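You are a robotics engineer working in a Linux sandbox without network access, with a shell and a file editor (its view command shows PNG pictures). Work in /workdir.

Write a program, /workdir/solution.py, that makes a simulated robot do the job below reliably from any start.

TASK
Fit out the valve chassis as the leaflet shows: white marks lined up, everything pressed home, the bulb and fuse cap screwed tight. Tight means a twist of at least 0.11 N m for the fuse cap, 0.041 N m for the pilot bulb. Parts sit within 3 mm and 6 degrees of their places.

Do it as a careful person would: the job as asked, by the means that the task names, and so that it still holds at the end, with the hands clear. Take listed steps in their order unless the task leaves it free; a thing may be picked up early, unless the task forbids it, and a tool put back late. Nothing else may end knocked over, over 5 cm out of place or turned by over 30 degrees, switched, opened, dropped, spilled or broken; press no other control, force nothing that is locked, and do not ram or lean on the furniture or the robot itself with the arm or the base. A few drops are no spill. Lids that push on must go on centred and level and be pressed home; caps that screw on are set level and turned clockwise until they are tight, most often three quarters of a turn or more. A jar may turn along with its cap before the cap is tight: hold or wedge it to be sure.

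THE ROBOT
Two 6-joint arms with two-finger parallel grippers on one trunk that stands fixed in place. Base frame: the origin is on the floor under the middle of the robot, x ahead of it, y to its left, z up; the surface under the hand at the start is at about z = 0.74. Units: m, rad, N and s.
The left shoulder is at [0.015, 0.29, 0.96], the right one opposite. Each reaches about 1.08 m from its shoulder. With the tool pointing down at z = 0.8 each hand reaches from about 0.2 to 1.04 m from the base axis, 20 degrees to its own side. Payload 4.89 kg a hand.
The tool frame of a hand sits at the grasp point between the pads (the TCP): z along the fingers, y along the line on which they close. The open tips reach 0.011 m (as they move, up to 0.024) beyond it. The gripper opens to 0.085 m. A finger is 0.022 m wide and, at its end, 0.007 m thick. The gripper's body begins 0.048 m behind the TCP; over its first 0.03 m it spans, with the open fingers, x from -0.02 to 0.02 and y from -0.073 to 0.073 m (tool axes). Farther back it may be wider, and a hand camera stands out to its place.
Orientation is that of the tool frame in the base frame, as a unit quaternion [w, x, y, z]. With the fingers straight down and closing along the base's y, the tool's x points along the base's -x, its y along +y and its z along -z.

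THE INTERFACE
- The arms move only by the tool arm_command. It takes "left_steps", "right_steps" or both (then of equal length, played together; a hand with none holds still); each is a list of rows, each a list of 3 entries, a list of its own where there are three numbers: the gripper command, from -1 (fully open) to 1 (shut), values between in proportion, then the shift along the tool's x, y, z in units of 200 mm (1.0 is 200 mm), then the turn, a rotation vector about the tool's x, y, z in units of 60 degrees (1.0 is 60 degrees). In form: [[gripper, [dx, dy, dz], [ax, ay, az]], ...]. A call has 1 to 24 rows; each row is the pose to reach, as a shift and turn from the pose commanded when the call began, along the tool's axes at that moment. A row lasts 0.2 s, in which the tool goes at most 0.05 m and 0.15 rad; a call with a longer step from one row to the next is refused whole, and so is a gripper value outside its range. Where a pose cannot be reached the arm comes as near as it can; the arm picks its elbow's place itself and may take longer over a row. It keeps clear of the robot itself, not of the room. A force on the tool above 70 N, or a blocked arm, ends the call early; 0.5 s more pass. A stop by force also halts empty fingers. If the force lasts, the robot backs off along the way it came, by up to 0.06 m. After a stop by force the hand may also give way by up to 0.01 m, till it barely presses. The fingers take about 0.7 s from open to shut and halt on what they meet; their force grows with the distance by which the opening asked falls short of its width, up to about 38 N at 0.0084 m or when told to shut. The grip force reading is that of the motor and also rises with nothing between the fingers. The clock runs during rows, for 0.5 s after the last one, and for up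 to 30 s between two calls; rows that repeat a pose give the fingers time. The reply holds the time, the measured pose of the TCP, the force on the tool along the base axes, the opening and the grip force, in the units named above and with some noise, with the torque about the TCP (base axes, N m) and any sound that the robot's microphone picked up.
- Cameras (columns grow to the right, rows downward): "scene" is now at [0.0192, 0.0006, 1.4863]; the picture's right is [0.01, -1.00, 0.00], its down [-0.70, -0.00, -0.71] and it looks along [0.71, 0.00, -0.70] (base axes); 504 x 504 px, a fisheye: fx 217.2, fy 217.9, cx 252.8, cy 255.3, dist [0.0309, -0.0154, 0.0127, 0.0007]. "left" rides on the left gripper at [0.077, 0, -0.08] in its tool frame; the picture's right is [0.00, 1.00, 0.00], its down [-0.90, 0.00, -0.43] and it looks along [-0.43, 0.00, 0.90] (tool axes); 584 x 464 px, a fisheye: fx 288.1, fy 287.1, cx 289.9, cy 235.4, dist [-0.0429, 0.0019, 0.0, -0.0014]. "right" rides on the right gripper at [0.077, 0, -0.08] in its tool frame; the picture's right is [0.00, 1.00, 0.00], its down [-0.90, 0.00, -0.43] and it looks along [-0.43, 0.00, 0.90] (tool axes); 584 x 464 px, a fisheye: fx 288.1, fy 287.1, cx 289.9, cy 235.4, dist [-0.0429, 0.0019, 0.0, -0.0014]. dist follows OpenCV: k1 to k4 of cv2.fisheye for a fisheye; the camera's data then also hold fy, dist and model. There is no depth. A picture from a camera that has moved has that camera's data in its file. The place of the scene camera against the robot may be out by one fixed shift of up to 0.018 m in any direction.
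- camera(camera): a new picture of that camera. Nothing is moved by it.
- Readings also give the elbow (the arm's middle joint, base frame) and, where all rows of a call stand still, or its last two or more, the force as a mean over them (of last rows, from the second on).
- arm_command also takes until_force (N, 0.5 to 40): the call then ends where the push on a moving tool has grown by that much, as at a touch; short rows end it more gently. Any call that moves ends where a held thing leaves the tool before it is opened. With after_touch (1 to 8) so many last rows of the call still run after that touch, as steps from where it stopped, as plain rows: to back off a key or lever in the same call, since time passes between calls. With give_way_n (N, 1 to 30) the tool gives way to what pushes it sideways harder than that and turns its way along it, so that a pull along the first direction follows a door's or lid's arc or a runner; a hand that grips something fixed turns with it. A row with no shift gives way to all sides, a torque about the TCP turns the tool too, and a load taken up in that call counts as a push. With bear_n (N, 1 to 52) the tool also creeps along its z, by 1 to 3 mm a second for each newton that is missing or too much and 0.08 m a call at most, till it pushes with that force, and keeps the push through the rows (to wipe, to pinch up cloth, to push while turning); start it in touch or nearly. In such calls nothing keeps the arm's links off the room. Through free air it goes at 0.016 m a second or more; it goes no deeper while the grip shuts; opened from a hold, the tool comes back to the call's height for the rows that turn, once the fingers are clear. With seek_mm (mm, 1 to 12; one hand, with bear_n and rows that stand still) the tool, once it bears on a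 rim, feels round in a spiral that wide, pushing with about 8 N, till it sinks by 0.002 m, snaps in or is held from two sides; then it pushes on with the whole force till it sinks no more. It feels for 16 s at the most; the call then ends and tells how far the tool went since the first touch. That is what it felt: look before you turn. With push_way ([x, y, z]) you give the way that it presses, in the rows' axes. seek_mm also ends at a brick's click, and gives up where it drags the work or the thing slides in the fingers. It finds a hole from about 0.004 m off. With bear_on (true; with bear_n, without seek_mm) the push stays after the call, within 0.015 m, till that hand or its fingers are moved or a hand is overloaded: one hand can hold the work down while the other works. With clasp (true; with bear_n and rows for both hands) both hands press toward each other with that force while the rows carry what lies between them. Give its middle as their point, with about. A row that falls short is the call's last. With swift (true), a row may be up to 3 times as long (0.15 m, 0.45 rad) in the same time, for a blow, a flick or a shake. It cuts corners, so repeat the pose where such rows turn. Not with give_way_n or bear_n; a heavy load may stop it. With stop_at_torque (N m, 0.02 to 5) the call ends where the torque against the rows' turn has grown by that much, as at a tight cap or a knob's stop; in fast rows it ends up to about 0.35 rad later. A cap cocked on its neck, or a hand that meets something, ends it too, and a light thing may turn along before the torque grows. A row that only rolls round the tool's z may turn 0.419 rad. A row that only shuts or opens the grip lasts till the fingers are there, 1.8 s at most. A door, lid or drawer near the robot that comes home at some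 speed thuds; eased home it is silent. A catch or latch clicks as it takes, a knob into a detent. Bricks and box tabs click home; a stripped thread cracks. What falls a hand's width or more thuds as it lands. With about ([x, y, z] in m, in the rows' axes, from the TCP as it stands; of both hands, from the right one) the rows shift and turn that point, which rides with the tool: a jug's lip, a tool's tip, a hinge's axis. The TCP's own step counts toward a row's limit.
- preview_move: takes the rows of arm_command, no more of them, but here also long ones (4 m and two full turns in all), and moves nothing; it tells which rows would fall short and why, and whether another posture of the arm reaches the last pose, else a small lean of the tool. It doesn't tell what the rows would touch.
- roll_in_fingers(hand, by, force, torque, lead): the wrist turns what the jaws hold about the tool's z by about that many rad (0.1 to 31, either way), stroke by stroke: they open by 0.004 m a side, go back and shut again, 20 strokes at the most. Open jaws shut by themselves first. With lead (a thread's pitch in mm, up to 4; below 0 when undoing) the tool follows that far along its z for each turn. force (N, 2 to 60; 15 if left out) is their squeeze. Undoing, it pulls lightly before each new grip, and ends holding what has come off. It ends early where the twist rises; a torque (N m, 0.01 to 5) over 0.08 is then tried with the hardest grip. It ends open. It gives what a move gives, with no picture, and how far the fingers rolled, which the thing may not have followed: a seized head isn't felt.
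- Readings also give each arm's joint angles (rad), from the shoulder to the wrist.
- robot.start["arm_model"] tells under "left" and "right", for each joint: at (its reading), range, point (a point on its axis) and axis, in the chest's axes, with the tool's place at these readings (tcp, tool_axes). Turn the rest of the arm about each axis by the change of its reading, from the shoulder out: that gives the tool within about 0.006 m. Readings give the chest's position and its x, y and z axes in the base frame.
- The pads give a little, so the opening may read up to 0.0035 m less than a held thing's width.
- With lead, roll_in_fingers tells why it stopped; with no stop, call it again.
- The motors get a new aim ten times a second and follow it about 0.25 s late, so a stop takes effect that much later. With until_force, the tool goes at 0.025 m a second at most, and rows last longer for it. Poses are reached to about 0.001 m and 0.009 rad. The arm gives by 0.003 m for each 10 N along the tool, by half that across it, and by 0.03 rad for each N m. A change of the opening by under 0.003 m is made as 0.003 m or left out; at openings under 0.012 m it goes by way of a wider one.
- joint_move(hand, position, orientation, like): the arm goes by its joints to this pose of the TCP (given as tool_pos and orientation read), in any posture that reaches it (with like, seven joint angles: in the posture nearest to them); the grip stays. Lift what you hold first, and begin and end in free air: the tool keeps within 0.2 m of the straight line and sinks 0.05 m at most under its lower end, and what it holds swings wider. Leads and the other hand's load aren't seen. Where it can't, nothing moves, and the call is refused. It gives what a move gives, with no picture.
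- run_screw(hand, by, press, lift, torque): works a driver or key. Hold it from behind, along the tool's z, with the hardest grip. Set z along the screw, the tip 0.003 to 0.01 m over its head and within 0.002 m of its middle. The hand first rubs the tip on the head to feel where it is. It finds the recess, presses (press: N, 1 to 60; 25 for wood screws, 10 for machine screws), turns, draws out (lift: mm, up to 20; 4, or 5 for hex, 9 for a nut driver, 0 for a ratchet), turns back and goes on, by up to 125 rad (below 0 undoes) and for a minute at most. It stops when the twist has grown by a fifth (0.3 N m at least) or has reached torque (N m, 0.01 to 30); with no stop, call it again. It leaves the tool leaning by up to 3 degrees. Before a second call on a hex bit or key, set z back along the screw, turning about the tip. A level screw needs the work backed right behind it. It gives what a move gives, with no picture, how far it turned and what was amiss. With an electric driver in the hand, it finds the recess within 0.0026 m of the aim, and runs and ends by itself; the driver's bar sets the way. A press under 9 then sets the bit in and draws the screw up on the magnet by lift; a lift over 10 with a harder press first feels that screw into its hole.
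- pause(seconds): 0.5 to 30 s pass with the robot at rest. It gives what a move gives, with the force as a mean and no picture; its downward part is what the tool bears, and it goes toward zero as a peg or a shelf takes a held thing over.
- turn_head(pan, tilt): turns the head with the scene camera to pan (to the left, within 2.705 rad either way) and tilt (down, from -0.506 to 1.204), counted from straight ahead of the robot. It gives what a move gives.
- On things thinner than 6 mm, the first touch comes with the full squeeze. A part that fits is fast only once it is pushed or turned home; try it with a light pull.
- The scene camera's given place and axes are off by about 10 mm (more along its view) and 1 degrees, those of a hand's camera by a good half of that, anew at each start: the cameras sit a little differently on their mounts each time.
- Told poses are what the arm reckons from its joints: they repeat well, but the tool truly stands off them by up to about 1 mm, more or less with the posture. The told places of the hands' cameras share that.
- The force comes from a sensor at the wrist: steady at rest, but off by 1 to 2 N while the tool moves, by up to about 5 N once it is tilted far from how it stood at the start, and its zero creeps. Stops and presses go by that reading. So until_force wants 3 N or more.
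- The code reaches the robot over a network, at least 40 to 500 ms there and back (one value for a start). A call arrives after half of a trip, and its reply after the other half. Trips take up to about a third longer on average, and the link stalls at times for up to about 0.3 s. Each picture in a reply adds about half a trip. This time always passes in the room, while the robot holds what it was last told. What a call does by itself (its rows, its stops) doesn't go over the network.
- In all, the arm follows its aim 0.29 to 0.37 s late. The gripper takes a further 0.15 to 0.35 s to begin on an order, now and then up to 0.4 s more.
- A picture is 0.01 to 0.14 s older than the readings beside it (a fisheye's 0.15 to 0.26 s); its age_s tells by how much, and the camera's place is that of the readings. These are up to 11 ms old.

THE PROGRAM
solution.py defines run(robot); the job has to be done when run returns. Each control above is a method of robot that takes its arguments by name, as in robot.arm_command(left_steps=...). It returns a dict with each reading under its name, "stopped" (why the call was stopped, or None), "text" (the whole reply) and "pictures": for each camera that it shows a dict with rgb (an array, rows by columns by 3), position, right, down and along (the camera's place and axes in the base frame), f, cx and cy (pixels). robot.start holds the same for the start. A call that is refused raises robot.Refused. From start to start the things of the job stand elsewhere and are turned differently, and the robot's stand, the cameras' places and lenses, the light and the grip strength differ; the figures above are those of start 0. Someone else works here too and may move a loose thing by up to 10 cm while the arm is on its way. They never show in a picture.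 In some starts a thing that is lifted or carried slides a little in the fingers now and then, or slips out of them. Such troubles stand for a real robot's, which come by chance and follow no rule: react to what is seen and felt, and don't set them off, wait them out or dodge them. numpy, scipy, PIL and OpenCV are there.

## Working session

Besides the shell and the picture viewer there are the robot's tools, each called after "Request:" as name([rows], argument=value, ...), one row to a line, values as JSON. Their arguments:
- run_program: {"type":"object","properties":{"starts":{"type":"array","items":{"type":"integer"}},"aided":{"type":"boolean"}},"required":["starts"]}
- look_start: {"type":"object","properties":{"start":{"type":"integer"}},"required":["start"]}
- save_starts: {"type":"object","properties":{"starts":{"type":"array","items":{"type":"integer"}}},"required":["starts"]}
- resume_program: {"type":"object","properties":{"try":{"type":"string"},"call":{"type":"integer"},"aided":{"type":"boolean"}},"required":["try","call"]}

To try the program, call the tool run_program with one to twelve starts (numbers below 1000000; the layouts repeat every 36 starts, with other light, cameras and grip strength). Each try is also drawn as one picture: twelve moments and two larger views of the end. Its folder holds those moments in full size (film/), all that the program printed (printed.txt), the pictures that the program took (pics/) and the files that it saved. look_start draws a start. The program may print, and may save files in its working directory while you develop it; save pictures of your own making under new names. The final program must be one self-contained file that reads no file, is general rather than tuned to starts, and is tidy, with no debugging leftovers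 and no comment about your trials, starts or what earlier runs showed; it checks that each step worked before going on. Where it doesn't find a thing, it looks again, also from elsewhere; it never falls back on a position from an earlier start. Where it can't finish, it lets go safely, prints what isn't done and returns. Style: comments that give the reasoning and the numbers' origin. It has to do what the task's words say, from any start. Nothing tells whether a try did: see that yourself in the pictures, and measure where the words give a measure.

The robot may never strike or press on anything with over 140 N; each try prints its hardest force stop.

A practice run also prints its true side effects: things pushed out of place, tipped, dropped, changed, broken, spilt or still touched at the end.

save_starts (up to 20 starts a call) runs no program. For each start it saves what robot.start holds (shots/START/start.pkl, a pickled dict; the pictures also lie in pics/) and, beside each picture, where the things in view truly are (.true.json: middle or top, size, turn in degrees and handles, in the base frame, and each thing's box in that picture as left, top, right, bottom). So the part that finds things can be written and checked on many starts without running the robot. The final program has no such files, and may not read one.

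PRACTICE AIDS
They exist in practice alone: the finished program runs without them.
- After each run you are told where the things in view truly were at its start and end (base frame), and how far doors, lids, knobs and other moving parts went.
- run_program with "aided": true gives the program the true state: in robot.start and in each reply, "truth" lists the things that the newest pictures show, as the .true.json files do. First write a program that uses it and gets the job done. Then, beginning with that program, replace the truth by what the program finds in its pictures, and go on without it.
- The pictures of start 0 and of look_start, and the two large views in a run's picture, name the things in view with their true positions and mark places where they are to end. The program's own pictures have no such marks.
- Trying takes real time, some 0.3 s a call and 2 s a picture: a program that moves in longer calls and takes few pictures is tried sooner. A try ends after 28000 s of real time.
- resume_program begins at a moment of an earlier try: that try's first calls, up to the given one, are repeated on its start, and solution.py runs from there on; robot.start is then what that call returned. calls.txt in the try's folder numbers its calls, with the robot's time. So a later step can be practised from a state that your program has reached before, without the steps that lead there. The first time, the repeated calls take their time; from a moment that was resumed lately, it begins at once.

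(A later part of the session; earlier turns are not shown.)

```bash
cd /workdir; cat src/50_finding.py src/55_in_hand.py
```

```text
class Ground:
    """A map of the bench in 2 mm cells: the height of what a part can rest on."""
    CORNER, CELL, SIZE = np.array([0.25, -0.85]), 2 * MM, (480, 850)

    def __init__(self, things):
        self.height = np.full(self.SIZE, BENCH_TOP, np.float32)
        self.known = np.zeros(self.SIZE, np.uint8)
        solids = [(thing.T @ solid.T, solid) for thing in things for solid in thing.shape.solids
                  if thing.name in ("bench", "rack", "board", "chassis")]
        for T, solid in sorted(solids, key=lambda s: s[0][2, 3] + s[1].half[2]):
            # A little smaller than it is, so that a part beside it isn't taken to rest on it.
            rim = level(np.arange(12) * 30 * DEG) + Z if solid.radii else CORNERS[[1, 5, 7, 3]]
            rim = place(T, rim * np.maximum(solid.half - [2 * MM, 2 * MM, 0], 0))
            outline = np.rint((rim[:, :2] - self.CORNER) / self.CELL).astype(np.int32)[:, ::-1]
            cv2.fillConvexPoly(self.height, outline, float(rim[0, 2]))
            cv2.fillConvexPoly(self.known, outline, 1)

    def under(self, points):
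        cell = np.rint((points[..., :2] - self.CORNER) / self.CELL).astype(int)
        return self.height[cell[..., 0].clip(0, self.SIZE[0] - 1), cell[..., 1].clip(0, self.SIZE[1] - 1)]

    def chart(self, sights, colours, lift, every, near=None):
        """Mean evidence for any of some materials at a height over each few cells, and the places of those cells."""
        rows, columns = np.mgrid[:self.SIZE[0]:every, :self.SIZE[1]:every]
        points = np.dstack([np.dstack([rows, columns]) * self.CELL + self.CORNER, self.height[rows, columns] + lift])
        wanted = self.known[rows, columns] > 0
        if near is not None:
            wanted &= norm(points[..., :2] - near[0][:2]) < near[1]
        total, count = np.zeros((2, wanted.sum()))
        for sight in sights:
            p = place(inv(sight.view.camera), points[wanted]).astype(np.float32)
            shows, odds = sight.evidence(p, np.array([[COLOUR[name]] for name in colours.split()]))
            weight = shows * np.minimum(0.3 / norm(p), 1) ** 2
            total, count = total + weight * odds.max(0), count + weight
        chart = np.full(rows.shape, -1.0)
        chart[wanted] = (total - 0.2) / (count + 0.2)
        return chart, points


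class Clue(NamedTuple):
    """How to start looking for a thing: a patch of these colours, this far along it and of this radius (mm)."""
    colours: str
    along: float
    radius: float


# In the order of search: large and plainly coloured things first, so that their pixels are
# accounted for before smaller things of like colour are looked for.
CLUES = {
    "capacitor": Clue("blue", 55, 16), "coil": Clue("copper", 49, 16), "rectifier": Clue("red", 22, 16),
    "small valve": Clue("yellow", 22, 14), "can": Clue("silver", 40, 19), "output valve": Clue("black", 22, 16),
    "tuning knob": Clue("ivory brass", 9, 16), "hood": Clue("lacquer maroon", 17, 10),
    "small knob": Clue("brown brass", 9, 12), "bulb": Clue("opal", 17, 6), "fuse cap": Clue("black", 10, 10),
    "fuse": Clue("steel", 22, 3),
}
FURNITURE = {"chassis": Clue("deck", 40, 90), "rack": Clue("wood", 20, 90), "board": Clue("wood", 16, 90),
             "leaflet": Clue("paper", 0, 60)}


def peaks(chart, points, width, count):
    smooth = ndimage.gaussian_filter(chart, width / 2)
    top = (smooth == ndimage.maximum_filter(smooth, int(2 * width) + 3)) & (smooth > -0.6)
    return points[top][np.argsort(-smooth[top])[:count]]


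def find_bench(views):
    """The bench top: the smallest rectangle round the large blue patches."""
    sights = [Sight(v, [ENDLESS_BENCH]) for v in views]
    for sight in sights:
        sight.material[sight.material == COLOUR["bench"]] = COLOUR["room"]
    chart, points = Ground([ENDLESS_BENCH]).chart(sights, "bench", 0.0, 3)
    patches, _ = ndimage.label(ndimage.binary_opening(ndimage.gaussian_filter(chart, 1) > -0.5, iterations=2))
    if not patches.any():
        return None
    sizes = np.bincount(patches[patches > 0])
    bench = points[sizes[patches] > 0.1 * sizes.max()]
    centre, size, angle = cv2.minAreaRect(bench[:, :2].astype(np.float32))
    x, y = np.array(size) / 2 / MM
    return Thing("bench", Shape(box("bench", (-x, x), (-y, y), (-30, 0))),
                 pose([*centre, BENCH_TOP], turn(Z * angle * DEG)))


ENDLESS_BENCH = Thing("bench", Shape(box("bench", (-500, 2000), (-2000, 2000), (-300, 0))), pose(Z * BENCH_TOP))


def upright(x):
    """Pose on the bench from x, y and heading."""
    return pose(np.insert(x[..., :2], 2, BENCH_TOP, -1), turn(x[..., 2:3] * Z))


def find_furniture(sights, ground, name):
    """The best upright pose of a large thing, or None."""
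    shape, clue = SHAPES[name], FURNITURE[name]

    # The leaflet is read from the robot's side; the square boards repeat each quarter turn.
    headings = np.arange(*{"leaflet": (-45, 46), "chassis": (0, 360)}.get(name, (0, 90)), 15) * DEG
    chart, points = ground.chart(sights, clue.colours, clue.along * MM, 5)
    starts = []
    for spot in peaks(chart, points, clue.radius / 10, 4):
        wide = 0.21 if name == "leaflet" else 0.03
        xs = np.stack(grid(*(c + np.arange(-wide, wide + MM, 0.03) for c in spot[:2]), headings), 1)
        values = merit(sights, shape, upright(xs), 400)
        starts += [xs[i] for i in np.argsort(-values)[:2]]
        starts.append(starts[-2] + [0, 0, np.pi * (name == "chassis")])
    found = [climb(lambda x: merit(sights, shape, upright(x), 500), x, [0.02, 0.02, 0.12], 5) for x in starts]
    if not found:
        return None
    x = found[np.argmax(merit(sights, shape, upright(np.array(found)), 2000))]
    # The sockets repeat each 62 mm along the chassis, so a pose that is one socket off fits rather well too.
    steps = (0, -0.062, 0.062) if name == "chassis" else (0,)
    found = upright(np.array([climb(lambda x: merit(sights, shape, upright(x), 2000), x + step * level(x[2]),
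                                    [0.006, 0.006, 0.04], 6) for step in steps]))
    T = found[np.argmax(merit(sights, shape, found, 3000))]
    return Thing(name, shape, T) if likeness(sights, shape, T)[0] > 0.2 else None


def swung(name, T, x):
    """The part at T, shifted by x[:3] and turned about its clue by a heading, a pitch and a roll."""
    pivot = pose(Z * CLUES[name].along * MM)
    T = T @ pivot
    across = unit(np.cross(Z, T[..., :3, 2] + 1e-9 * X))
    R = turn(x[..., 3:4] * Z) @ turn(x[..., 4:5] * across) @ T[..., :3, :3] @ turn(x[..., 5:6] * Z)
    return pose(T[..., :3, 3] + x[..., :3], R) @ inv(pivot)


def headroom(name, ground, T):
    """How far the part could be let down before it meets the ground."""
    points = place(T, SHAPES[name].hull)
    return (points[..., 2] - ground.under(points)).min(-1)


def rested(name, ground, T):
    return pose(np.multiply.outer(-headroom(name, ground, T), Z)) @ T


def lies_plainly(name, ground, T):
    """Whether the part stands on an end, or lies flat on the ground, rather than leaning on something."""
    return abs(T[2, 2]) > 0.99 or abs(T[2, 2]) < 0.12 and abs(headroom(name, ground, T)) < 3 * MM


def fitness(sights, ground, name, T, samples, plainly):
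    """The merit of each pose, less what speaks against a part's coming to rest so."""
    shape = SHAPES[name]
    worth = merit(sights, shape, T, samples)
    if plainly:
        # Things come to lie with their weight low: each 0.4 mm of height costs a hundredth of the merit.
        doubt = (T[:, 2, 3] + 0.45 * length_of(name) * T[:, 2, 2]) / 0.04 * (np.abs(T[:, 2, 2]) < 0.99).all()
    else:
        points = place(T, shape.skin[0][:100])
        doubt = 4 * np.mean(points[..., 2] < ground.under(points) - MM, 1)
    return worth - np.abs(worth).max() * doubt


def adjusted(sights, ground, name, T, scale, samples, plainly):
    """The pose near T whose colours fit the sights best; if plainly, one that lies low on the ground."""
    tilted, reach = abs(T[2, 2]) < 0.99, (CLUES[name].radius / 4 + 1) * MM
    spread = scale * np.array([reach, reach, reach * (not plainly), 0.2, 0.15, 0.15 * (name == "coil")])
    spread[3:5] *= [tilted or name == "coil", tilted or not plainly]

    def poses(x):
        # What stands keeps its height: it may stand in a hole.
        return rested(name, ground, swung(name, T, x)) if plainly and tilted else swung(name, T, x)

    return poses(climb(lambda x: fitness(sights, ground, name, poses(x), samples, plainly), np.zeros(6), spread,
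                       5 if plainly else 7, 36))


class Find(NamedTuple):
    """A part's pose, with what speaks for it."""
    T: np.ndarray
    like: float  # see likeness
    pixels: float
    around: float  # see halo
    support: float  # the share of its outline that lies on edges
    plainly: bool

    @property
    def worth(self):
        return self.like - 0.7 * max(self.around + 0.5, 0)

    def rank(self, name):
        radius = CLUES[name].radius
        if self.worth < 0.5 or self.pixels < 8 * radius:
            return 0.0
        return ((self.like - 0.4 * self.around) * min(self.pixels, 400 * radius) ** 0.25
                * (0.3 + self.support) * (1.0 if self.plainly else 0.85)
                * (0.7 if name == "fuse cap" and self.T[2, 2] < -0.9 else 1.0))


def weighed(sights, name, T, support=0.0, plainly=True):
    return Find(T, *likeness(sights, SHAPES[name], T), halo(sights, SHAPES[name], T), support, plainly)


def sharpened(sights, ground, name, T):
    """The pose near T that fits the part's edges; T itself where they are unclear."""
    plainly, pivot = lies_plainly(name, ground, T), pose(Z * length_of(name) / 2)

    def changed(x):
        return pose(x[:3] + (T @ pivot)[:3, 3], turn(x[3:]) @ T[:3, :3]) @ inv(pivot)

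    tilt = 0.1 if not plainly else 0.02 if abs(T[2, 2]) < 0.99 else 1e-3
    near = [t for t in sights[0].things if t.name not in ("bench", "hand", "link") and t.gap(T[:3, 3], 0.15) < 0.15]
    fit = fit_edges([s.view for s in sights], SHAPES[name], lambda x, view: (view.camera, changed(x)),
                    [1.5 * MM, 1.5 * MM, (0.2 if plainly else 1.5) * MM, tilt, tilt, 0.05], 1, (4, 2.5, 1.5), 2 * MM, near)
    support = fit.support.mean()
    return weighed(sights, name, changed(fit.x) if support > 0.4 else T, support, plainly)


def best_at(sights, ground, name, spot):
    """The likeliest pose of a part whose clue is at the spot, or None."""
    shape, clue, finds = SHAPES[name], CLUES[name], []

    def attitudes(pitches, lifts=(0,)):
        pitch, heading, lift, along = grid(pitches, np.arange(0, 360, 22.5), lifts, [1, 0.6, 1.4])
        return (pose(spot + np.outer(lift, Z)) @ spin(Z, heading * DEG) @ spin(Y, pitch * DEG)
                @ pose(-np.outer(along * clue.along * MM, Z)))

    plain = rested(name, ground, attitudes([90, 0, 180]))
    for tries, plainly in ((plain, True), (attitudes([30, 50, 70, 110, 130], (0, 0.01)), False)):
        values, along = fitness(sights, ground, name, tries, 150, plainly), tries[:, :3, 2]
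        for _ in range(3):
            best = values.argmax()
            values[along @ along[best] > 0.6] = -np.inf
            T = adjusted(sights, ground, name, tries[best], 1, 200, plainly)
            if likeness(sights, shape, T)[0] < 0.3:
                break
            finds.append(sharpened(sights, ground, name, adjusted(sights, ground, name, T, 0.4, 600, plainly)))
    return best_of(name, [find for find in finds if has_room(name, find.T, sights[0].things)])


def best_of(name, finds):
    return max((find for find in finds if find and find.rank(name) > 0), key=lambda find: find.rank(name), default=None)


def fuse_in_well(sights, ground):
    """The fuse is thin and dull, so it is first looked for in its board's well, at each quarter turn of the board."""
    finds = []
    for board in (thing for thing in sights[0].things if thing.name == "board"):
        for T in board.T @ spin(Z, np.arange(4) * 90 * DEG) @ pose(FUSE_WELL):
            near = nearest(sights, T[:3, 3])
            if near:
                finds.append(sharpened(near, ground, "fuse", adjusted(near, ground, "fuse", T, 0.7, 600, True)))
    return best_of("fuse", finds)


def nearest(sights, spot):
    return sorted((s for s in sights if s.faces(spot)), key=lambda s: norm(s.eye - spot))[:4]


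def has_room(name, T, things):
    """Two things can't be in one place. The board is left out, as its wells aren't in its shape."""
    points = place(T, SHAPES[name].skin[0][:200])
    return not any(np.mean(t.gap(points, 0.0) < -3 * MM) > 0.05 for t in things if t.name != "board")


def find_parts(sights, ground, name, count, near=None):
    """Up to count parts of this kind. Each is entered in the sights, so that nothing is found twice."""
    size = CLUES[name].radius * MM
    every, found, best = 1 if size < 8 * MM else 2, [], {}
    while len(found) < count:
        find = fuse_in_well(sights, ground) if name == "fuse" else None
        if find is None:
            chart, points = ground.chart(sights, CLUES[name].colours, size, every, near)
            for spot in peaks(chart, points, size / (every * ground.CELL), 2 * (count - len(found)) + 4):
                if tuple(spot) not in best and nearest(sights, spot):
                    best[tuple(spot)] = best_at(nearest(sights, spot), ground, name, spot)
            find = best_of(name, best.values())
        if find is None:
            break
        found.append(Thing(name, SHAPES[name], find.T))
        for sight in sights:
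            sight.add(found[-1], 1.5 * MM)
        # A part just found changes what is left to explain around it.
        best = {spot: find for spot, find in best.items() if found[-1].gap(np.array(spot), 1.0) > length_of(name)}
    return found


def moved(T, x):
    """A standing thing's pose, shifted by x[:3] and turned about its own upright by x[3]."""
    return pose(x[..., :3]) @ T @ spin(Z, x[..., 3])


def fitted_upright(views, thing, things, spread=(0.003, 0.003, 1e-5, 0.03), slide=3):
    """A standing thing's pose by its edges, and the share of them that the views bear out."""
    fit = fit_edges(views, thing.shape, lambda x, view: (view.camera, moved(thing.T, x)), spread, slide,
                    others=[t for t in things if t is not thing and t.name != "bench"])
    return moved(thing.T, fit.x), fit.support.mean()


def calibrate(views, chassis):
    """The true mount of one hand's camera, and the chassis as that arm reckons it, from rolled views.

    A camera may sit 15 mm off its told place, which is some 20 pixels here: so the first slide is long."""
    mount, T = inv(views[0].tool) @ views[0].camera, chassis.T
    for slide, reaches in ((28, (8, 6)), (8, (5, 3)), (2, (3, 2, 1.5))):
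        fit = fit_edges(views, chassis.shape, lambda x, view: (view.tool @ mount @ nudge(x[4:]), moved(T, x)),
                        [0.006, 0.006, 0.0001, 0.03] + [0.006] * 3 + [0.01] * 3, slide, reaches)
        mount, T = mount @ nudge(fit.x[4:]), moved(T, fit.x)
    return mount, T, fit.support


# ---------------------------------------------------------------- a part in a hand

@lru_cache(maxsize=None)
def opaque(name):
    """The part without what takes its colour from what lies behind or around it."""
    return Shape(*[s for s in SHAPES[name].solids if s.colour not in EDGE_TRUST])


def grip_in(views, things, name, grip, spread):
    """The part's pose in the holding tool's frame, and the share of its edges that the views bear out.

    The holder rolls between the views and the camera stays. So the pictures also tell how far the
    two arms' reckonings disagree, and that error drops out."""
    station = pose(Z * np.clip(inv(grip)[2, 3], 0, length_of(name)))

    def changed(grip, x):
        pivot = grip @ station
        return pose(x[..., :3] + pivot[:3, 3], turn(x[..., 3:6]) @ pivot[:3, :3]) @ inv(station)

    def by_edges(start):
        fit = fit_edges(views, SHAPES[name], lambda x, v: (pose(x[6:]) @ v.camera, v.holder @ changed(start, x)),
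                        [2 * MM, 0.3 * MM, 2 * MM, 0.005, 0.04, 0.005] + [0.4 * MM] * 3, 3, (4, 3, 2, 1.5), 1.2 * MM)
        return changed(start, fit.x), fit.support.mean()

    sights = [Sight(v, things, with_room=True) for v in views]

    def value(x):
        return sum(merit([s], opaque(name), s.view.holder @ changed(grip, x), 500) for s in sights)

    # Between flat pads a part can slide along them and swing about the line on which they close.
    slides = spread * np.array([2.5 * MM, 0.2 * MM, 2.5 * MM, 0, 0.06, 0])
    return max([by_edges(grip)] + [by_edges(changed(grip, climb(value, np.zeros(6), slides, 7))) for _ in range(2)],
               key=lambda fit: fit[1])


def as_seen(view, name, grip):
    """The held part's pose in the room, shifted to where this one view shows its outline."""
    T = view.holder @ grip
    fit = fit_edges([view], SHAPES[name], lambda x, v: (v.camera, pose(x) @ T), [0.5 * MM] * 3, 2, (3, 2, 1.5), 1.2 * MM)
    return pose(fit.x) @ T


def hole_contrast(view, name, grip, height):
    """How much darker the middle of the part's end at that height is than the ring round it (log)."""
    T, (middle, inner, outer) = as_seen(view, name, grip), KINDS[name].hole

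    def brightness(radii):
        points = level(ROLLS)[:, None] * radii[:, None] * MM + Z * height
        return view.sample(view.pixels(place(inv(view.camera) @ T, points))).max(-1) + 6

    ring = brightness(np.linspace(inner, outer, 6)).max(1)
    return np.log(np.median(ring) / np.median(brightness(np.linspace(0, middle, 6)).max(1)))


def mark_scores(views, name, grip):
    """For each degree round the part's base: how much whiter than the base it is over the base's whole height."""
    band = SHAPES[name].solids[2]
    heights = band.T[2, 3] + (band.half[2] - 1.2 * MM) * np.linspace(-1, 1, 7)
    out = level((np.arange(360) - 90) * DEG)
    points = (out * band.radii[0])[None] + np.outer(heights, Z)[:, None]
    total, count = np.zeros((2, 360))
    for view in views:
        T = as_seen(view, name, grip)
        eye, room = view.camera[:3, 3], place(T, points.reshape(-1, 3))
        uv = view.pixels(place(inv(view.camera), room))
        seen = (view.inside(uv) & unhidden(eye, room, [Thing(name, SHAPES[name], T)], view.body)).reshape(7, 360)
        facing = np.sum(unit((inv(T) @ view.camera)[:3, 3] - points[3]) * out, 1)
        usable = (seen.sum(0) >= 4) & (facing > 0.25)
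        if usable.sum() < 25:
            continue
        # White is high in the weakest colour. Print leaves the base's ends bare, the mark doesn't.
        white = np.log(view.sample(uv.reshape(7, 360, 2)).min(-1) + 25)
        white = np.where(seen, white, np.inf).min(0)[usable]
        total[usable] += (white - np.median(white)) * facing[usable] ** 4
        count[usable] += facing[usable] ** 4
    return np.where(count > 0, total / np.maximum(count, 1e-9), np.nan)


def mark_in(views, name, grip):
    """The angle about the part's axis from its frame's -y to its white mark; None if that doesn't show."""
    scores = mark_scores(views, name, grip)
    # The stripe is about 12 degrees wide, with bare base on both sides.
    inner = np.mean([np.roll(scores, k) for k in range(-3, 4)], 0)
    sides = np.maximum(*[np.mean([np.roll(scores, s * k) for k in range(11, 15)], 0) for s in (-1, 1)])
    stripe = np.nan_to_num(inner - sides, nan=-1.0)
    peak = stripe.argmax()
    if stripe[peak] < 0.35:
        return None
    around = np.arange(peak - 11, peak + 12)
    weights = np.clip(np.nan_to_num(scores[around % 360]) - sides[peak] - 0.3 * stripe[peak], 0, 0.4 * stripe[peak])
    angle = np.average(around, weights=weights)
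    # A coil's mark is in the middle of one of its four faces.
    return (90 * round(angle / 90) if name == "coil" else angle) * DEG
```

```bash
cd /workdir; cat src/60_moving.py src/70_grasps.py
```

```text
# ---------------------------------------------------------------- moving

class Trouble(Exception):
    """A step didn't work; the text says what was seen or felt."""


class Arm:
    """An arm at each of a stack of tool poses, as points and balls, to test its gaps."""

    def __init__(self, name, tools, opening, load=None, fine=True):
        self.tools, self.shapes = tools, [(gripper(opening), np.eye(4))] + ([load] if load else [])
        points = np.vstack([place(T, shape.hull if fine else shape.skin[0][:250]) for shape, T in self.shapes])
        self.points = place(tools, points)
        # Only the finger tips are known to a millimetre; farther back the hand gets up to 3 mm more.
        self.padding = np.clip((-points[:, 2] - 10 * MM) / 10, 0, 3 * MM)
        q = inverse(name, tools)
        self.reached = room_in_joints(q) > -0.05
        links = forward(name, np.nan_to_num(q, nan=1.0))[1]
        self.balls = np.concatenate([np.linspace(a, b, n, axis=1) for (a, b, _), n in zip(links, BALLS)], 1)
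        self.radii = np.repeat([radius for _, _, radius in links], BALLS)

    def gaps(self, things, within=0.02):
        """The gap to each thing (first axis) at each pose."""
        gaps = np.full((len(things) + 1, len(self.tools)), within)
        for points, radii in ((self.points, self.padding), (self.balls, self.radii)):
            low, high = points.min((0, 1)), points.max((0, 1))
            for row, thing in zip(gaps, things):
                size = norm(thing.shape.highs.max(0) - thing.shape.lows.min(0)) / 2
                if norm(np.clip(thing.middle, low, high) - thing.middle) < size + within + radii.max():
                    row[:] = np.minimum(row, (thing.gap(points, within + radii.max()) - radii).min(1))
        return np.where(self.reached, gaps, -1.0)

    def gap_to(self, other, within=0.02):
        """The gap to the other arm at each pair of poses."""
        gap = (norm(self.balls[:, :, None] - other.balls[:, None]) - self.radii[:, None] - other.radii).min((1, 2))
        for a, b in ((self, other), (other, self)):
            for shape, T in a.shapes:
                frame = inv(a.tools @ T)
                gap = np.minimum(gap, shape.gap(place(frame, b.points), within).min(1))
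                gap = np.minimum(gap, (shape.gap(place(frame, b.balls), 0.1) - b.radii).min(1))
        return gap


BALLS = (6, 3, 8, 3, 3, 4)  # along each link
ROW_SHIFT, ROW_TURN = 0.046, 0.138  # a row may go 0.05 m and 0.15 rad
GUARD = 6  # N: well over the 2 N by which the force reading wanders in a move
TRAVEL_GAP = 0.018


def first_good(order, test, most=300, batch=12):
    """The first index of that order that passes the test, which takes them by batches."""
    for start in range(0, min(len(order), most), batch):
        good = test(order[start:start + batch])
        if good.any():
            return order[start + good.argmax()]
    return None


def ranked(costs):
    return np.argsort(costs)[:np.isfinite(costs).sum()]


class Hand:
    def __init__(self, name, start):
        self.name, self.offset = name, np.zeros(3)  # offset: from this arm's reckoning to the common frame
        self.read(start)
        self.aim, self.asked = self.tool, FULL_OPENING
        told = start["pictures"][name]
        self.mount = inv(self.tool) @ pose(told["position"], axes(told["along"], np.array(told["right"])))
        self.part, self.grip = None, None  # what it holds, and that thing's pose in the tool's frame
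        self.way_out = None  # while it is in among things: the pose in free air that it came from
        self.rest = pose([0.48, 0.5 * SIDE[name], 1.02], axes(-Z, -X))

    def read(self, reply):
        w, *xyz = reply[self.name + "_orientation"]
        self.tool = pose(reply[self.name + "_tool_pos"] + self.offset, Rotation.from_quat([*xyz, w]).as_matrix())
        self.opening = reply[self.name + "_width"]
        self.force, self.torque = (np.array(reply[f"{self.name}_wrist_{k}"]) for k in ("force", "torque"))

    def at(self, tools, fine=False):
        """This arm as it is now, but at these tool poses."""
        if self.part:
            return Arm(self.name, tools, self.opening, (self.part.shape, self.grip), fine)
        return Arm(self.name, tools, max(self.opening, self.asked), None, fine)

    def body(self):
        """The hand and the arm as things that may hide others."""
        links = forward(self.name, np.nan_to_num(inverse(self.name, self.tool), nan=1.0))[1]
        return [Thing("hand", gripper(self.opening), self.tool)] + [
            Thing("link", Shape(rod("robot", (-15, norm(b - a) / MM + 15), radius / MM)),
                  pose(a, axes(b - a, np.array([0.3, 0.5, 0.8])))) for a, b, radius in links]

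    def strain(self, tools):
        """What it costs to go to these poses: a little for the way, more near the joints' limits."""
        q = inverse(self.name, tools)
        room = room_in_joints(q)
        way = np.abs(q - np.nan_to_num(inverse(self.name, self.aim))) @ [1, 1, 1, 1, 1, 0.5]
        return np.where(room > 0, 0.04 * way + np.maximum(1 - room / 0.2, 0) ** 2 / 2, np.inf)


class Mover:
    """Moves both arms among the things that it knows of."""

    def __init__(self, robot):
        self.robot, self.reply = robot, robot.start
        self.halt = None  # why the last move was stopped
        self.snapped = False  # whether a snap has been heard since this was last cleared
        self.hands = [Hand(name, robot.start) for name in SIDE]
        self.things = [ENDLESS_BENCH]
        self.doubtful = []  # places where things may no longer be as they were seen

    def other(self, hand):
        return self.hands[hand is self.hands[0]]

    def note(self, reply):
        self.reply, self.snapped = reply, self.snapped or "snap" in reply["text"]
        for hand in self.hands:
            hand.read(reply)

    def play(self, paths, hold=0, **options):
        """Take each hand through its poses, one a row, and hold the last. False if the call was stopped."""
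        paths = {hand: np.concatenate([path] + [path[-1:]] * hold) for hand, path in paths.items()}
        while len(next(iter(paths.values()))):
            rows = {hand: inv(hand.aim) @ path[:24] for hand, path in paths.items()}
            # A rotation vector jumps at half a turn, so a call ends before that.
            count = min(int(np.cumprod(norm(turn_of(r)) < 2.6).sum()) for r in rows.values())
            steps = {hand.name + "_steps": [[1 - 2 * hand.asked / FULL_OPENING, (T[:3, 3] / 0.2).round(6).tolist(),
                                             (turn_of(T) / (60 * DEG)).round(6).tolist()] for T in r[:count]]
                     for hand, r in rows.items()}
            self.note(self.robot.arm_command(**steps, **options))
            # Rows count from the commanded pose. Where the robot has changed that by itself, or has
            # had time to settle on it, the measured pose stands for it.
            self.halt = self.reply["stopped"] or ("out of reach" in self.reply["text"] and "a pose was out of reach")
            settled = hold >= 2 and all(len(path) == count for path in paths.values())
            for hand, path in paths.items():
                hand.aim = hand.tool if self.halt or "bear_n" in options or settled else path[count - 1]
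            self.notice_losses()
            if self.halt:
                return False
            paths = {hand: path[count:] for hand, path in paths.items()}
        return True

    def notice_losses(self):
        """Jaws that are told to shut do so once the part has left them; it takes them a moment."""
        for hand in self.hands:
            if hand.part and self.halt and "force" not in self.halt:
                self.note(self.robot.pause(seconds=1.5))
            if hand.part and hand.opening < 1.5 * MM:
                name, hand.part = hand.part.name, None
                self.doubtful.append(place(hand.tool, hand.grip[None, :3, 3])[0])
                raise Trouble(f"the {name} left the {hand.name} hand")

    def glide(self, hand, goal, step=ROW_SHIFT, turn_step=ROW_TURN, **options):
        """Go straight to a pose."""
        way = inv(hand.aim) @ goal
        count = int(max(norm(way[:3, 3]) / step, norm(turn_of(way)) / turn_step)) + 1
        return self.play({hand: between(hand.aim, goal, np.arange(1, count + 1) / count)}, **options)

    def stay(self, hand, rows=2, **options):
        return self.play({hand: hand.aim[None]}, hold=rows, **options)

    def set_jaws(self, hand, opening):
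        hand.asked = float(np.clip(opening, 0, FULL_OPENING))
        self.stay(hand, 0)

    def leg(self, a, b, least):
        """Tool poses of both arms between two postures (2 x 6 joint angles), at most a row apart."""
        shares = np.linspace(0, 1, 41)
        for _ in range(2):
            tools = [forward(h.name, q0 + np.outer(shares, q1 - q0))[0] for h, q0, q1 in zip(self.hands, a, b)]
            ways = np.array([inv(T[:-1]) @ T[1:] for T in tools])
            rows = np.maximum(norm(ways[..., :3, 3]) / ROW_SHIFT, norm(turn_of(ways)) / ROW_TURN).max(0)
            done = np.concatenate([[0], np.cumsum(rows + 1e-9)])
            shares = np.interp(np.linspace(0, done[-1], int(done[-1] * least) + 2), done, shares)
        return tools

    def clearance(self, tools):
        left, right = (hand.at(T) for hand, T in zip(self.hands, tools))
        return np.min([*left.gaps(self.things), *right.gaps(self.things), left.gap_to(right)], 0)

    def route(self, start, end):
        """Postures from start to end with a clear way from each to the next, or None."""
        def tools_at(q):
            return [forward(hand.name, angles[None])[0] for hand, angles in zip(self.hands, q)]

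        def clear(a, b):
            gaps = self.clearance(self.leg(a, b, 1.5))
            # An end that lies nearer to something may keep that gap for the first few rows.
            ramp = 3 * MM * np.maximum(np.arange(len(gaps)) - 2, 0) - 1.5 * MM
            wanted = [ramp + (max(gap, 3 * MM) if q is start or q is end else 1.0)
                      for q, gap in ((a, gaps[0]), (b, gaps[-1]))]
            return np.all((gaps >= np.minimum(np.minimum(wanted[0], wanted[1][::-1]), TRAVEL_GAP))[int(a is start):])

        def shifted(q, shift):
            new = np.array([inverse(h.name, pose(shift * [1, SIDE[h.name], 1]) @ T[0])
                            for h, T in zip(self.hands, tools_at(q))])
            return np.where(room_in_joints(new)[:, None] > 0, new, q)

        def stops():
            rest = np.array([inverse(hand.name, hand.rest) for hand in self.hands])
            for shift in np.array([[0, 0, 0.07], [-0.03, 0.06, 0.1], [-0.1, 0.1, 0.15]]):
                yield from (shifted(q, shift) for q in ((start + end) / 2, start, end))
                yield from (np.array([start[0], end[1]]), np.array([end[0], start[1]]))[:2 * (shift[0] == 0)]
            yield rest
            for _ in range(60):
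                base = (start, end, (start + end) / 2)[RANDOM.integers(3)]
                q = base + RANDOM.random((2, 1)) ** 2 * (rest - base) + RANDOM.normal(0, 0.1, (2, 6))
                yield np.clip(q, JOINT_LOW, JOINT_HIGH)

        if clear(start, end):
            return [start, end]
        outs, ins = [], []
        for stop in stops():
            if self.clearance(tools_at(stop))[0] < TRAVEL_GAP:
                continue
            out, back = clear(start, stop), clear(stop, end)
            if out and back:
                return [start, stop, end]
            for a, b in [(stop, q) for q in ins[:4] if out] + [(q, stop) for q in outs[:4] if back]:
                if clear(a, b):
                    return [start, a, b, end]
            outs, ins = outs + [stop] * bool(out), ins + [stop] * bool(back)
        return None

    def travel(self, goals, hold=2):
        """Through free air to these tool poses; a hand without a goal goes to its resting place."""
        goals = [goals.get(hand, hand.rest) for hand in self.hands]
        start = np.array([inverse(hand.name, hand.aim) for hand in self.hands])
        end = np.array([inverse(hand.name, T) for hand, T in zip(self.hands, goals)])
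        postures = self.route(start, end) if np.isfinite([start, end]).all() else None
        if postures is None:
            raise Trouble("no clear way for the arms")
        # Each leg begins with the end of the one before: a row of rest, so that no corner is cut.
        paths = np.concatenate([self.leg(a, b, 1) for a, b in zip(postures, postures[1:])], 1)[:, 1:]
        if not self.play(dict(zip(self.hands, paths)), hold):
            raise Trouble("stopped on the way: " + self.halt)

    def look(self, hand):
        picture = self.robot.camera(camera=hand.name)["pictures"][hand.name]
        return self.view_of(hand, picture)

    def view_of(self, hand, picture):
        other = self.other(hand)
        return View(picture, hand.name, hand.tool, hand.mount, hand.body()[:1] + other.body(), other.tool)

    def vantage(self, hand, point, distance, side=Z, shun=(), things=None):
        """A tool pose whose camera sees the point, from near that side and not from the shunned places."""
        slant, heading, roll, farther = grid(np.arange(5, 60, 15) * DEG, *[np.arange(12) * 30 * DEG] * 2, [1, 1.3, 1.7])
        away = level(heading) * np.sin(slant)[:, None] + np.outer(np.cos(slant), Z)
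        eyes = point + away * distance * farther[:, None]
        # The fingers fill the picture's lower part, so the point is put 15 degrees above its middle.
        tools = pose(eyes, axes(-away, level(roll))) @ spin(X, -15 * DEG) @ inv(hand.mount)
        costs = hand.strain(tools) + angle_between(away, side) + 2 * np.log(farther)
        for eye in shun:
            costs += 4 * np.maximum(0.6 - angle_between(away, eye - point), 0)
        things = self.things if things is None else things

        def good(batch):
            return (hand.at(tools[batch]).gaps(self.things).min(0) > 0.015) & [
                unhidden(eye, point[None], things, [])[0] for eye in eyes[batch]]

        best = first_good(ranked(costs), good)
        return (np.inf, None) if best is None else (costs[best], tools[best])


# ---------------------------------------------------------------- grasps
# A grasp is the tool's pose in the part's frame. The jaws always close across the part's axis.

PAD_HALF_WIDTH, PAD_LENGTH = 0.011, 0.0375


@lru_cache(maxsize=None)
def profile(name):
    """Places along the part, a millimetre apart, and its half width at each."""
    stations = np.arange(0.5 * MM, length_of(name), MM)
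    radii = np.zeros(len(stations))
    for solid in SHAPES[name].solids:
        z = stations - solid.T[2, 3]
        radii = np.maximum(radii, (np.abs(z) <= solid.half[2]) * (solid.radius(z) if solid.radii else solid.half[0]))
    return stations, radii


def pinch(name, grasps, tips=None):
    """For each grasp: the width between the pads, and the length of the line along which they hold.

    tips: how far the finger tips stand beyond the grasps' origins, if not as at the part's usual width."""
    stations, radii = profile(name)
    p = place(inv(grasps), np.outer(stations, Z))
    depth = (tip_reach(2 * np.median(radii)) if tips is None else tips) - p[..., 2]
    inside = np.minimum(PAD_HALF_WIDTH - np.abs(p[..., 0]), np.minimum(depth, PAD_LENGTH - depth))
    radius = np.sqrt(np.maximum(radii ** 2 - np.minimum(inside, 0) ** 2, 0)).max(-1)
    # The pads give by over a millimetre, so they also hold what is that much thinner. Pins are no handle.
    holding = (inside > MM) & (radii > radius[..., None] - 1.3 * MM) & (stations > KINDS[name].pins * MM)
    return 2 * radius, holding.sum(-1) * MM


def shakiness(name, grasps):
    """What a grasp costs for holding the part over less than the wanted length."""
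    held = pinch(name, grasps)[1] / (KINDS[name].hold * MM)
    return np.where(held > 0.35, 2.5 * np.maximum(1 - held, 0) ** 2, np.inf)


def lean_of(grasps):
    return angle_between(grasps[..., :3, 2], -Z)


class Grasps:
    """The usable grasps of one kind of part, all from its +x side; turning them about its axis gives the rest."""

    def __init__(self, name):
        kind, length = KINDS[name], length_of(name)
        # The pads may overhang a short part's end, to leave the more of it to the other hand.
        stations = np.arange(-5 * MM, length + 6 * MM, 2 * MM) if length < 0.04 else np.arange(2 * MM, length, 5 * MM)
        bites = np.unique(np.round(np.array([2, 4.5, 7, 10, 14, 19]).clip(0, profile(name)[1].max() / MM + 8))) * MM
        lean, station, bite, flip = grid(np.arange(30, 151, 15) * DEG, stations, bites, [1, -1])
        # Along the axis, and nearly so, the depth alone matters: from the top, and from the foot.
        depths = np.array(kind.depths) * MM
        tops = grid(np.array([0, 10, 20, 30, 40]) * DEG, length - depths + 3 * MM, [3 * MM], [1, -1])
        feet = grid(np.array([180, 165]) * DEG, depths + kind.pins * MM - 3 * MM, [3 * MM], [1, -1])
        lean, station, bite, flip = np.concatenate([tops, feet, [lean, station, bite, flip]], 1)
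        z = -np.outer(np.sin(lean), X) - np.outer(np.cos(lean), Z)
        at_tips = pose(np.outer(station, Z) + z * bite[:, None], axes(z, np.cross(np.outer(flip, Y), z)))
        width = pinch(name, at_tips, 0.0)[0]
        tools = at_tips @ pose(np.outer(-tip_reach(width), Z))
        # Where the hand is: the stretch of the axis that it keeps the other hand from, and whether the part fits in.
        palm, (low, high) = np.zeros(len(tools)), np.zeros((2, len(tools)))
        for w in np.unique(np.round(width / (2 * MM))):
            rows = np.round(width / (2 * MM)) == w
            points = place(tools[rows], gripper(2 * w * MM + 4 * MM).hull)
            palm[rows] = SHAPES[name].gap(points, 0.01).min(1)
            near = norm(points[..., :2]) < w * MM + 0.016
            low[rows], high[rows] = np.where(near, points[..., 2], 1).min(1), np.where(near, points[..., 2], -1).max(1)
        # Off its middle, a part's weight twists it in the jaws; a shallow bite lets it squirt out.
        cost = (shakiness(name, tools) + 5 * np.abs(station - length / 2) * np.sin(lean)
                + 0.6 * np.maximum(1 - bite / (9 * MM), 0) * (np.sin(lean) > 0.7))
        keep = np.isfinite(cost) & (palm > 0)
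        self.tools, self.width, self.cost, self.low, self.high = (a[keep] for a in (tools, width, cost, low, high))
        self.final = (np.arange(len(tools)) < len(tops[0]))[keep]
        self.rolls = np.arange(0, 360, 90 if name == "coil" else 15) * DEG

    def all_round(self, rows):
        """These rows at every roll: the grasps, and the row of each."""
        row, roll = grid(np.flatnonzero(rows), self.rolls)
        return spin(Z, roll) @ self.tools[row], row


grasps_of = lru_cache(maxsize=None)(Grasps)
```

```bash
cd /workdir; cat src/75_surveying.py
```

```text
# ---------------------------------------------------------------- keeping track of the bench

class Surveyor(Mover):
    """Finds the bench and what is on it, and keeps that knowledge fresh."""

    def __init__(self, robot):
        super().__init__(robot)
        self.chassis, self.ground = None, None
        self.loose, self.fitted = [], []  # parts that lie about, and those on the chassis; all are in things as well
        self.wanted = Counter(name for name, _ in JOB)  # how many of each kind aren't fitted yet

    def forget(self, part):
        self.loose.remove(part)
        self.things.remove(part)

    def get_bearings(self):
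        """Find the bench, the chassis and the leaflet from well in front of where things stand."""
        views = [self.view_of(hand, self.robot.start["pictures"][hand.name]) for hand in self.hands]
        for x, y, z in ((0.52, 0.17, 1.05), (0.55, 0.35, 1.12), (0.6, 0.17, 1.15)):
            self.travel({h: pose([x, y * SIDE[h.name], z], axes(X / 5 - Z, -X)) for h in self.hands})
            views += [self.look(hand) for hand in self.hands]
            bench = find_bench(views)
            if bench is None:
                continue
            things = [bench]
            for name in ("chassis", "leaflet"):
                things.append(find_furniture([Sight(v, things) for v in views], Ground(things), name))
                if things[-1] is None:
                    break
            else:
                self.chassis, things[2].shape, self.things = things[1], LEAFLET_STAND, things
                return views
        raise Trouble("the chassis and the leaflet aren't both to be seen")

    def rolled_views(self, hand):
        """Views of the chassis for finding a camera's mount.

        Four differ by a roll of the wrist alone, which shows where the camera is from the tool's
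        axis. Two more, over the chassis's ends, tell a turned camera from a turned chassis."""
        centre = self.chassis.T[:3, 3] + Z * (SOCKET_TOP + 5) * MM
        slant, heading, distance = grid(np.arange(0, 41, 10) * DEG, np.arange(12) * 30 * DEG, [0.125, 0.16])
        away = level(heading) * np.sin(slant)[:, None] + np.outer(np.cos(slant), Z)
        q = inverse(hand.name, pose(centre + away * distance[:, None], axes(-away, -X)))
        q = np.repeat(q[:, None], 4, 1)
        q[..., 5] = np.array([-135, -45, 45, 135]) * DEG
        tools = forward(hand.name, np.nan_to_num(q, nan=3.0))[0]
        best = first_good(ranked(hand.strain(tools).mean(1) + slant + distance), lambda batch: np.array(
            [hand.at(T).gaps(self.things, 0.04).min() > 0.035 for T in tools[batch]]), batch=1)
        if best is None:
            raise Trouble(f"the {hand.name} hand can't get over the chassis")
        self.travel({hand: tools[best, 0]})
        views = [self.look(hand)]
        for tool in tools[best, 1:]:
            self.roll_to(hand, tool)
            views.append(self.look(hand))
        for end in (-0.12, 0.12):
            views += self.look_at({hand: centre + end * self.chassis.T[:3, 0] + Z * 0.01}, 0.2)
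        return views

    def roll_to(self, hand, tool):
        """Rows that only roll may be three times as long as others."""
        angle = turn_of(inv(hand.aim) @ tool)[2]
        count = int(abs(angle) / 0.35) + 1
        if not self.play({hand: hand.aim @ spin(Z, angle * np.arange(1, count + 1) / count)}, hold=2):
            raise Trouble("stopped in a roll: " + self.halt)

    def look_at(self, points, distance, **wishes):
        """A view of each hand's point; both at once where the arms leave each other room."""
        goals = {hand: self.vantage(hand, point, distance, **wishes)[1] for hand, point in points.items()}
        goals = {hand: T for hand, T in goals.items() if T is not None}
        together = len(goals) == 2 and self.clearance([goals[h][None] for h in self.hands])[0] > 0.012
        views = []
        for group in [goals] if together else [{hand: T} for hand, T in goals.items()]:
            self.travel(group)
            views += [self.look(hand) for hand in group]
        return views

    def calibrate_cameras(self, earlier):
        """Find each camera's true mount, and bring both arms to one frame: that of the chassis they both see."""
        seen, views = {}, list(earlier)
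        for hand in self.hands:
            for _ in range(3):
                own = self.rolled_views(hand)
                mount, seen[hand], support = calibrate(own, self.chassis)
                if support.mean() > 0.68:
                    break
                self.chassis.T = self.chassis_in(own).T
            else:
                raise Trouble(f"the {hand.name} camera's pictures don't fit the chassis")
            hand.mount, self.chassis.T, views = mount, seen[hand], views + own
        self.chassis.T = between(*seen.values(), [0.5])[0]
        self.chassis.T[2, 3] = BENCH_TOP
        for hand in self.hands:
            hand.offset = self.chassis.T[:3, 3] - seen[hand][:3, 3]
            hand.aim = pose(hand.offset) @ hand.aim
            for view in views:
                if view.hand == hand.name:
                    view.camera = pose(hand.offset) @ view.tool @ hand.mount
        return views

    def chassis_in(self, views):
        things = [t for t in self.things if t.name in ("bench", "leaflet")]
        chassis = find_furniture([Sight(v, things) for v in views], Ground(things), "chassis")
        if chassis is None:
            raise Trouble("the chassis isn't to be seen")
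        return chassis

    def check_chassis(self):
        """See whether the chassis still stands where it did; if not, find it anew, with all that is on it."""
        hand = next(hand for hand in self.hands if not hand.part)
        views = []
        for end in (-0.1, 0.1):
            views += self.look_at({hand: place(self.chassis.T, np.array([[end, -0.03, 0.05]]))[0]}, 0.3, things=[])
        T, support = fitted_upright(views, self.chassis, self.things)
        if support < 0.45:
            found = self.chassis_in(views)
            carried = [Thing(t.name, t.shape, found.T @ inv(self.chassis.T) @ t.T) for t in self.fitted]
            T, support = fitted_upright(views, found, carried)
        if support < 0.45:
            raise Trouble("the chassis can't be made out")
        move = T @ inv(self.chassis.T)
        if norm(T[:3, 3] - self.chassis.T[:3, 3]) > 2 * MM or norm(turn_of(move)) > 0.7 * DEG:
            for thing in [self.chassis] + self.fitted:
                thing.T = move @ thing.T
            self.ground = Ground(self.things)

    def sweep(self, shift=(0, 0)):
        """Views from above of all the bench within reach of the chassis: they overlap by about half."""
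        centre = self.chassis.T[:3, 3] + [*shift, 0.01]
        views = []
        for x, y in ((-0.15, 0.17), (-0.13, 0.4), (0.03, 0.42), (0.17, 0.4), (0.17, 0.22), (0.02, 0.22), (0.15, 0.06)):
            views += self.look_at({h: centre + [x, y * SIDE[h.name], 0] for h in self.hands}, 0.25)
        return views

    def survey(self):
        views = self.calibrate_cameras(self.get_bearings())
        close = self.sweep()
        self.things[0] = find_bench(views[:4] + close) or self.things[0]
        sights = [Sight(v, self.things) for v in close + views[-12::2]]
        for name in ("rack", "board"):
            thing = find_furniture(sights, Ground(self.things[:2]), name)
            if thing:
                thing.T = fitted_upright([s.view for s in sights if norm(s.eye - thing.middle) < 0.33], thing,
                                         self.things)[0]
                self.things.append(thing)
                for sight in sights:
                    sight.add(thing, 0.5 * MM)
        self.ground = Ground(self.things)
        self.find_missing(sights)

    def find_missing(self, sights, near=None):
        held = [hand.part for hand in self.hands if hand.part]
        missing = self.wanted - Counter(part.name for part in self.loose + held)
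        for name in CLUES:
            if missing[name]:
                found = find_parts(sights, self.ground, name, missing[name], near)
                self.loose += found
                self.things += found

    def refresh(self, views, point, radius=0.11):
        """Check the loose parts near the point against fresh views; look there for those that are missing."""
        near = [part for name in CLUES for part in self.loose
                if part.name == name and norm(part.middle - point) < radius]
        sights = [Sight(v, [t for t in self.things if t not in near]) for v in views]
        for part in near:
            # A part that these views hardly show is left as it was; so is a leaning one that is still there.
            find = weighed(sights, part.name, part.T)
            if find.pixels > 0.12 * part.shape.skin[3] * (290 / 0.2) ** 2:
                if lies_plainly(part.name, self.ground, part.T):
                    find = weighed(sights, part.name, adjusted(sights, self.ground, part.name, part.T, 0.5, 600, True))
                if find.worth < 0.5:
                    self.forget(part)
                    continue
                part.T = find.T
            for sight in sights:
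                sight.add(part, 1.5 * MM)
        self.find_missing(sights, (point, radius + 0.1))

    def look_over(self, point):
        """Look at a place on the bench from two sides, and take in what lies there now."""
        point, views = np.append(point[:2], self.ground.under(point) + 0.02), []
        hand = self.hands[int(point[1] < 0)]
        hand = self.other(hand) if hand.part else hand
        for _ in range(2):
            views += self.look_at({hand: point}, 0.24, shun=[v.camera[:3, 3] for v in views], things=[])
        if views:
            self.refresh(views, point, 0.17)

    def search(self):
        """Go over the whole bench again, from other places than before, and find all loose parts anew."""
        views = self.sweep(RANDOM.uniform(-0.06, 0.06, 2))
        for part in list(self.loose):
            self.forget(part)
        self.find_missing([Sight(v, self.things) for v in views])
```

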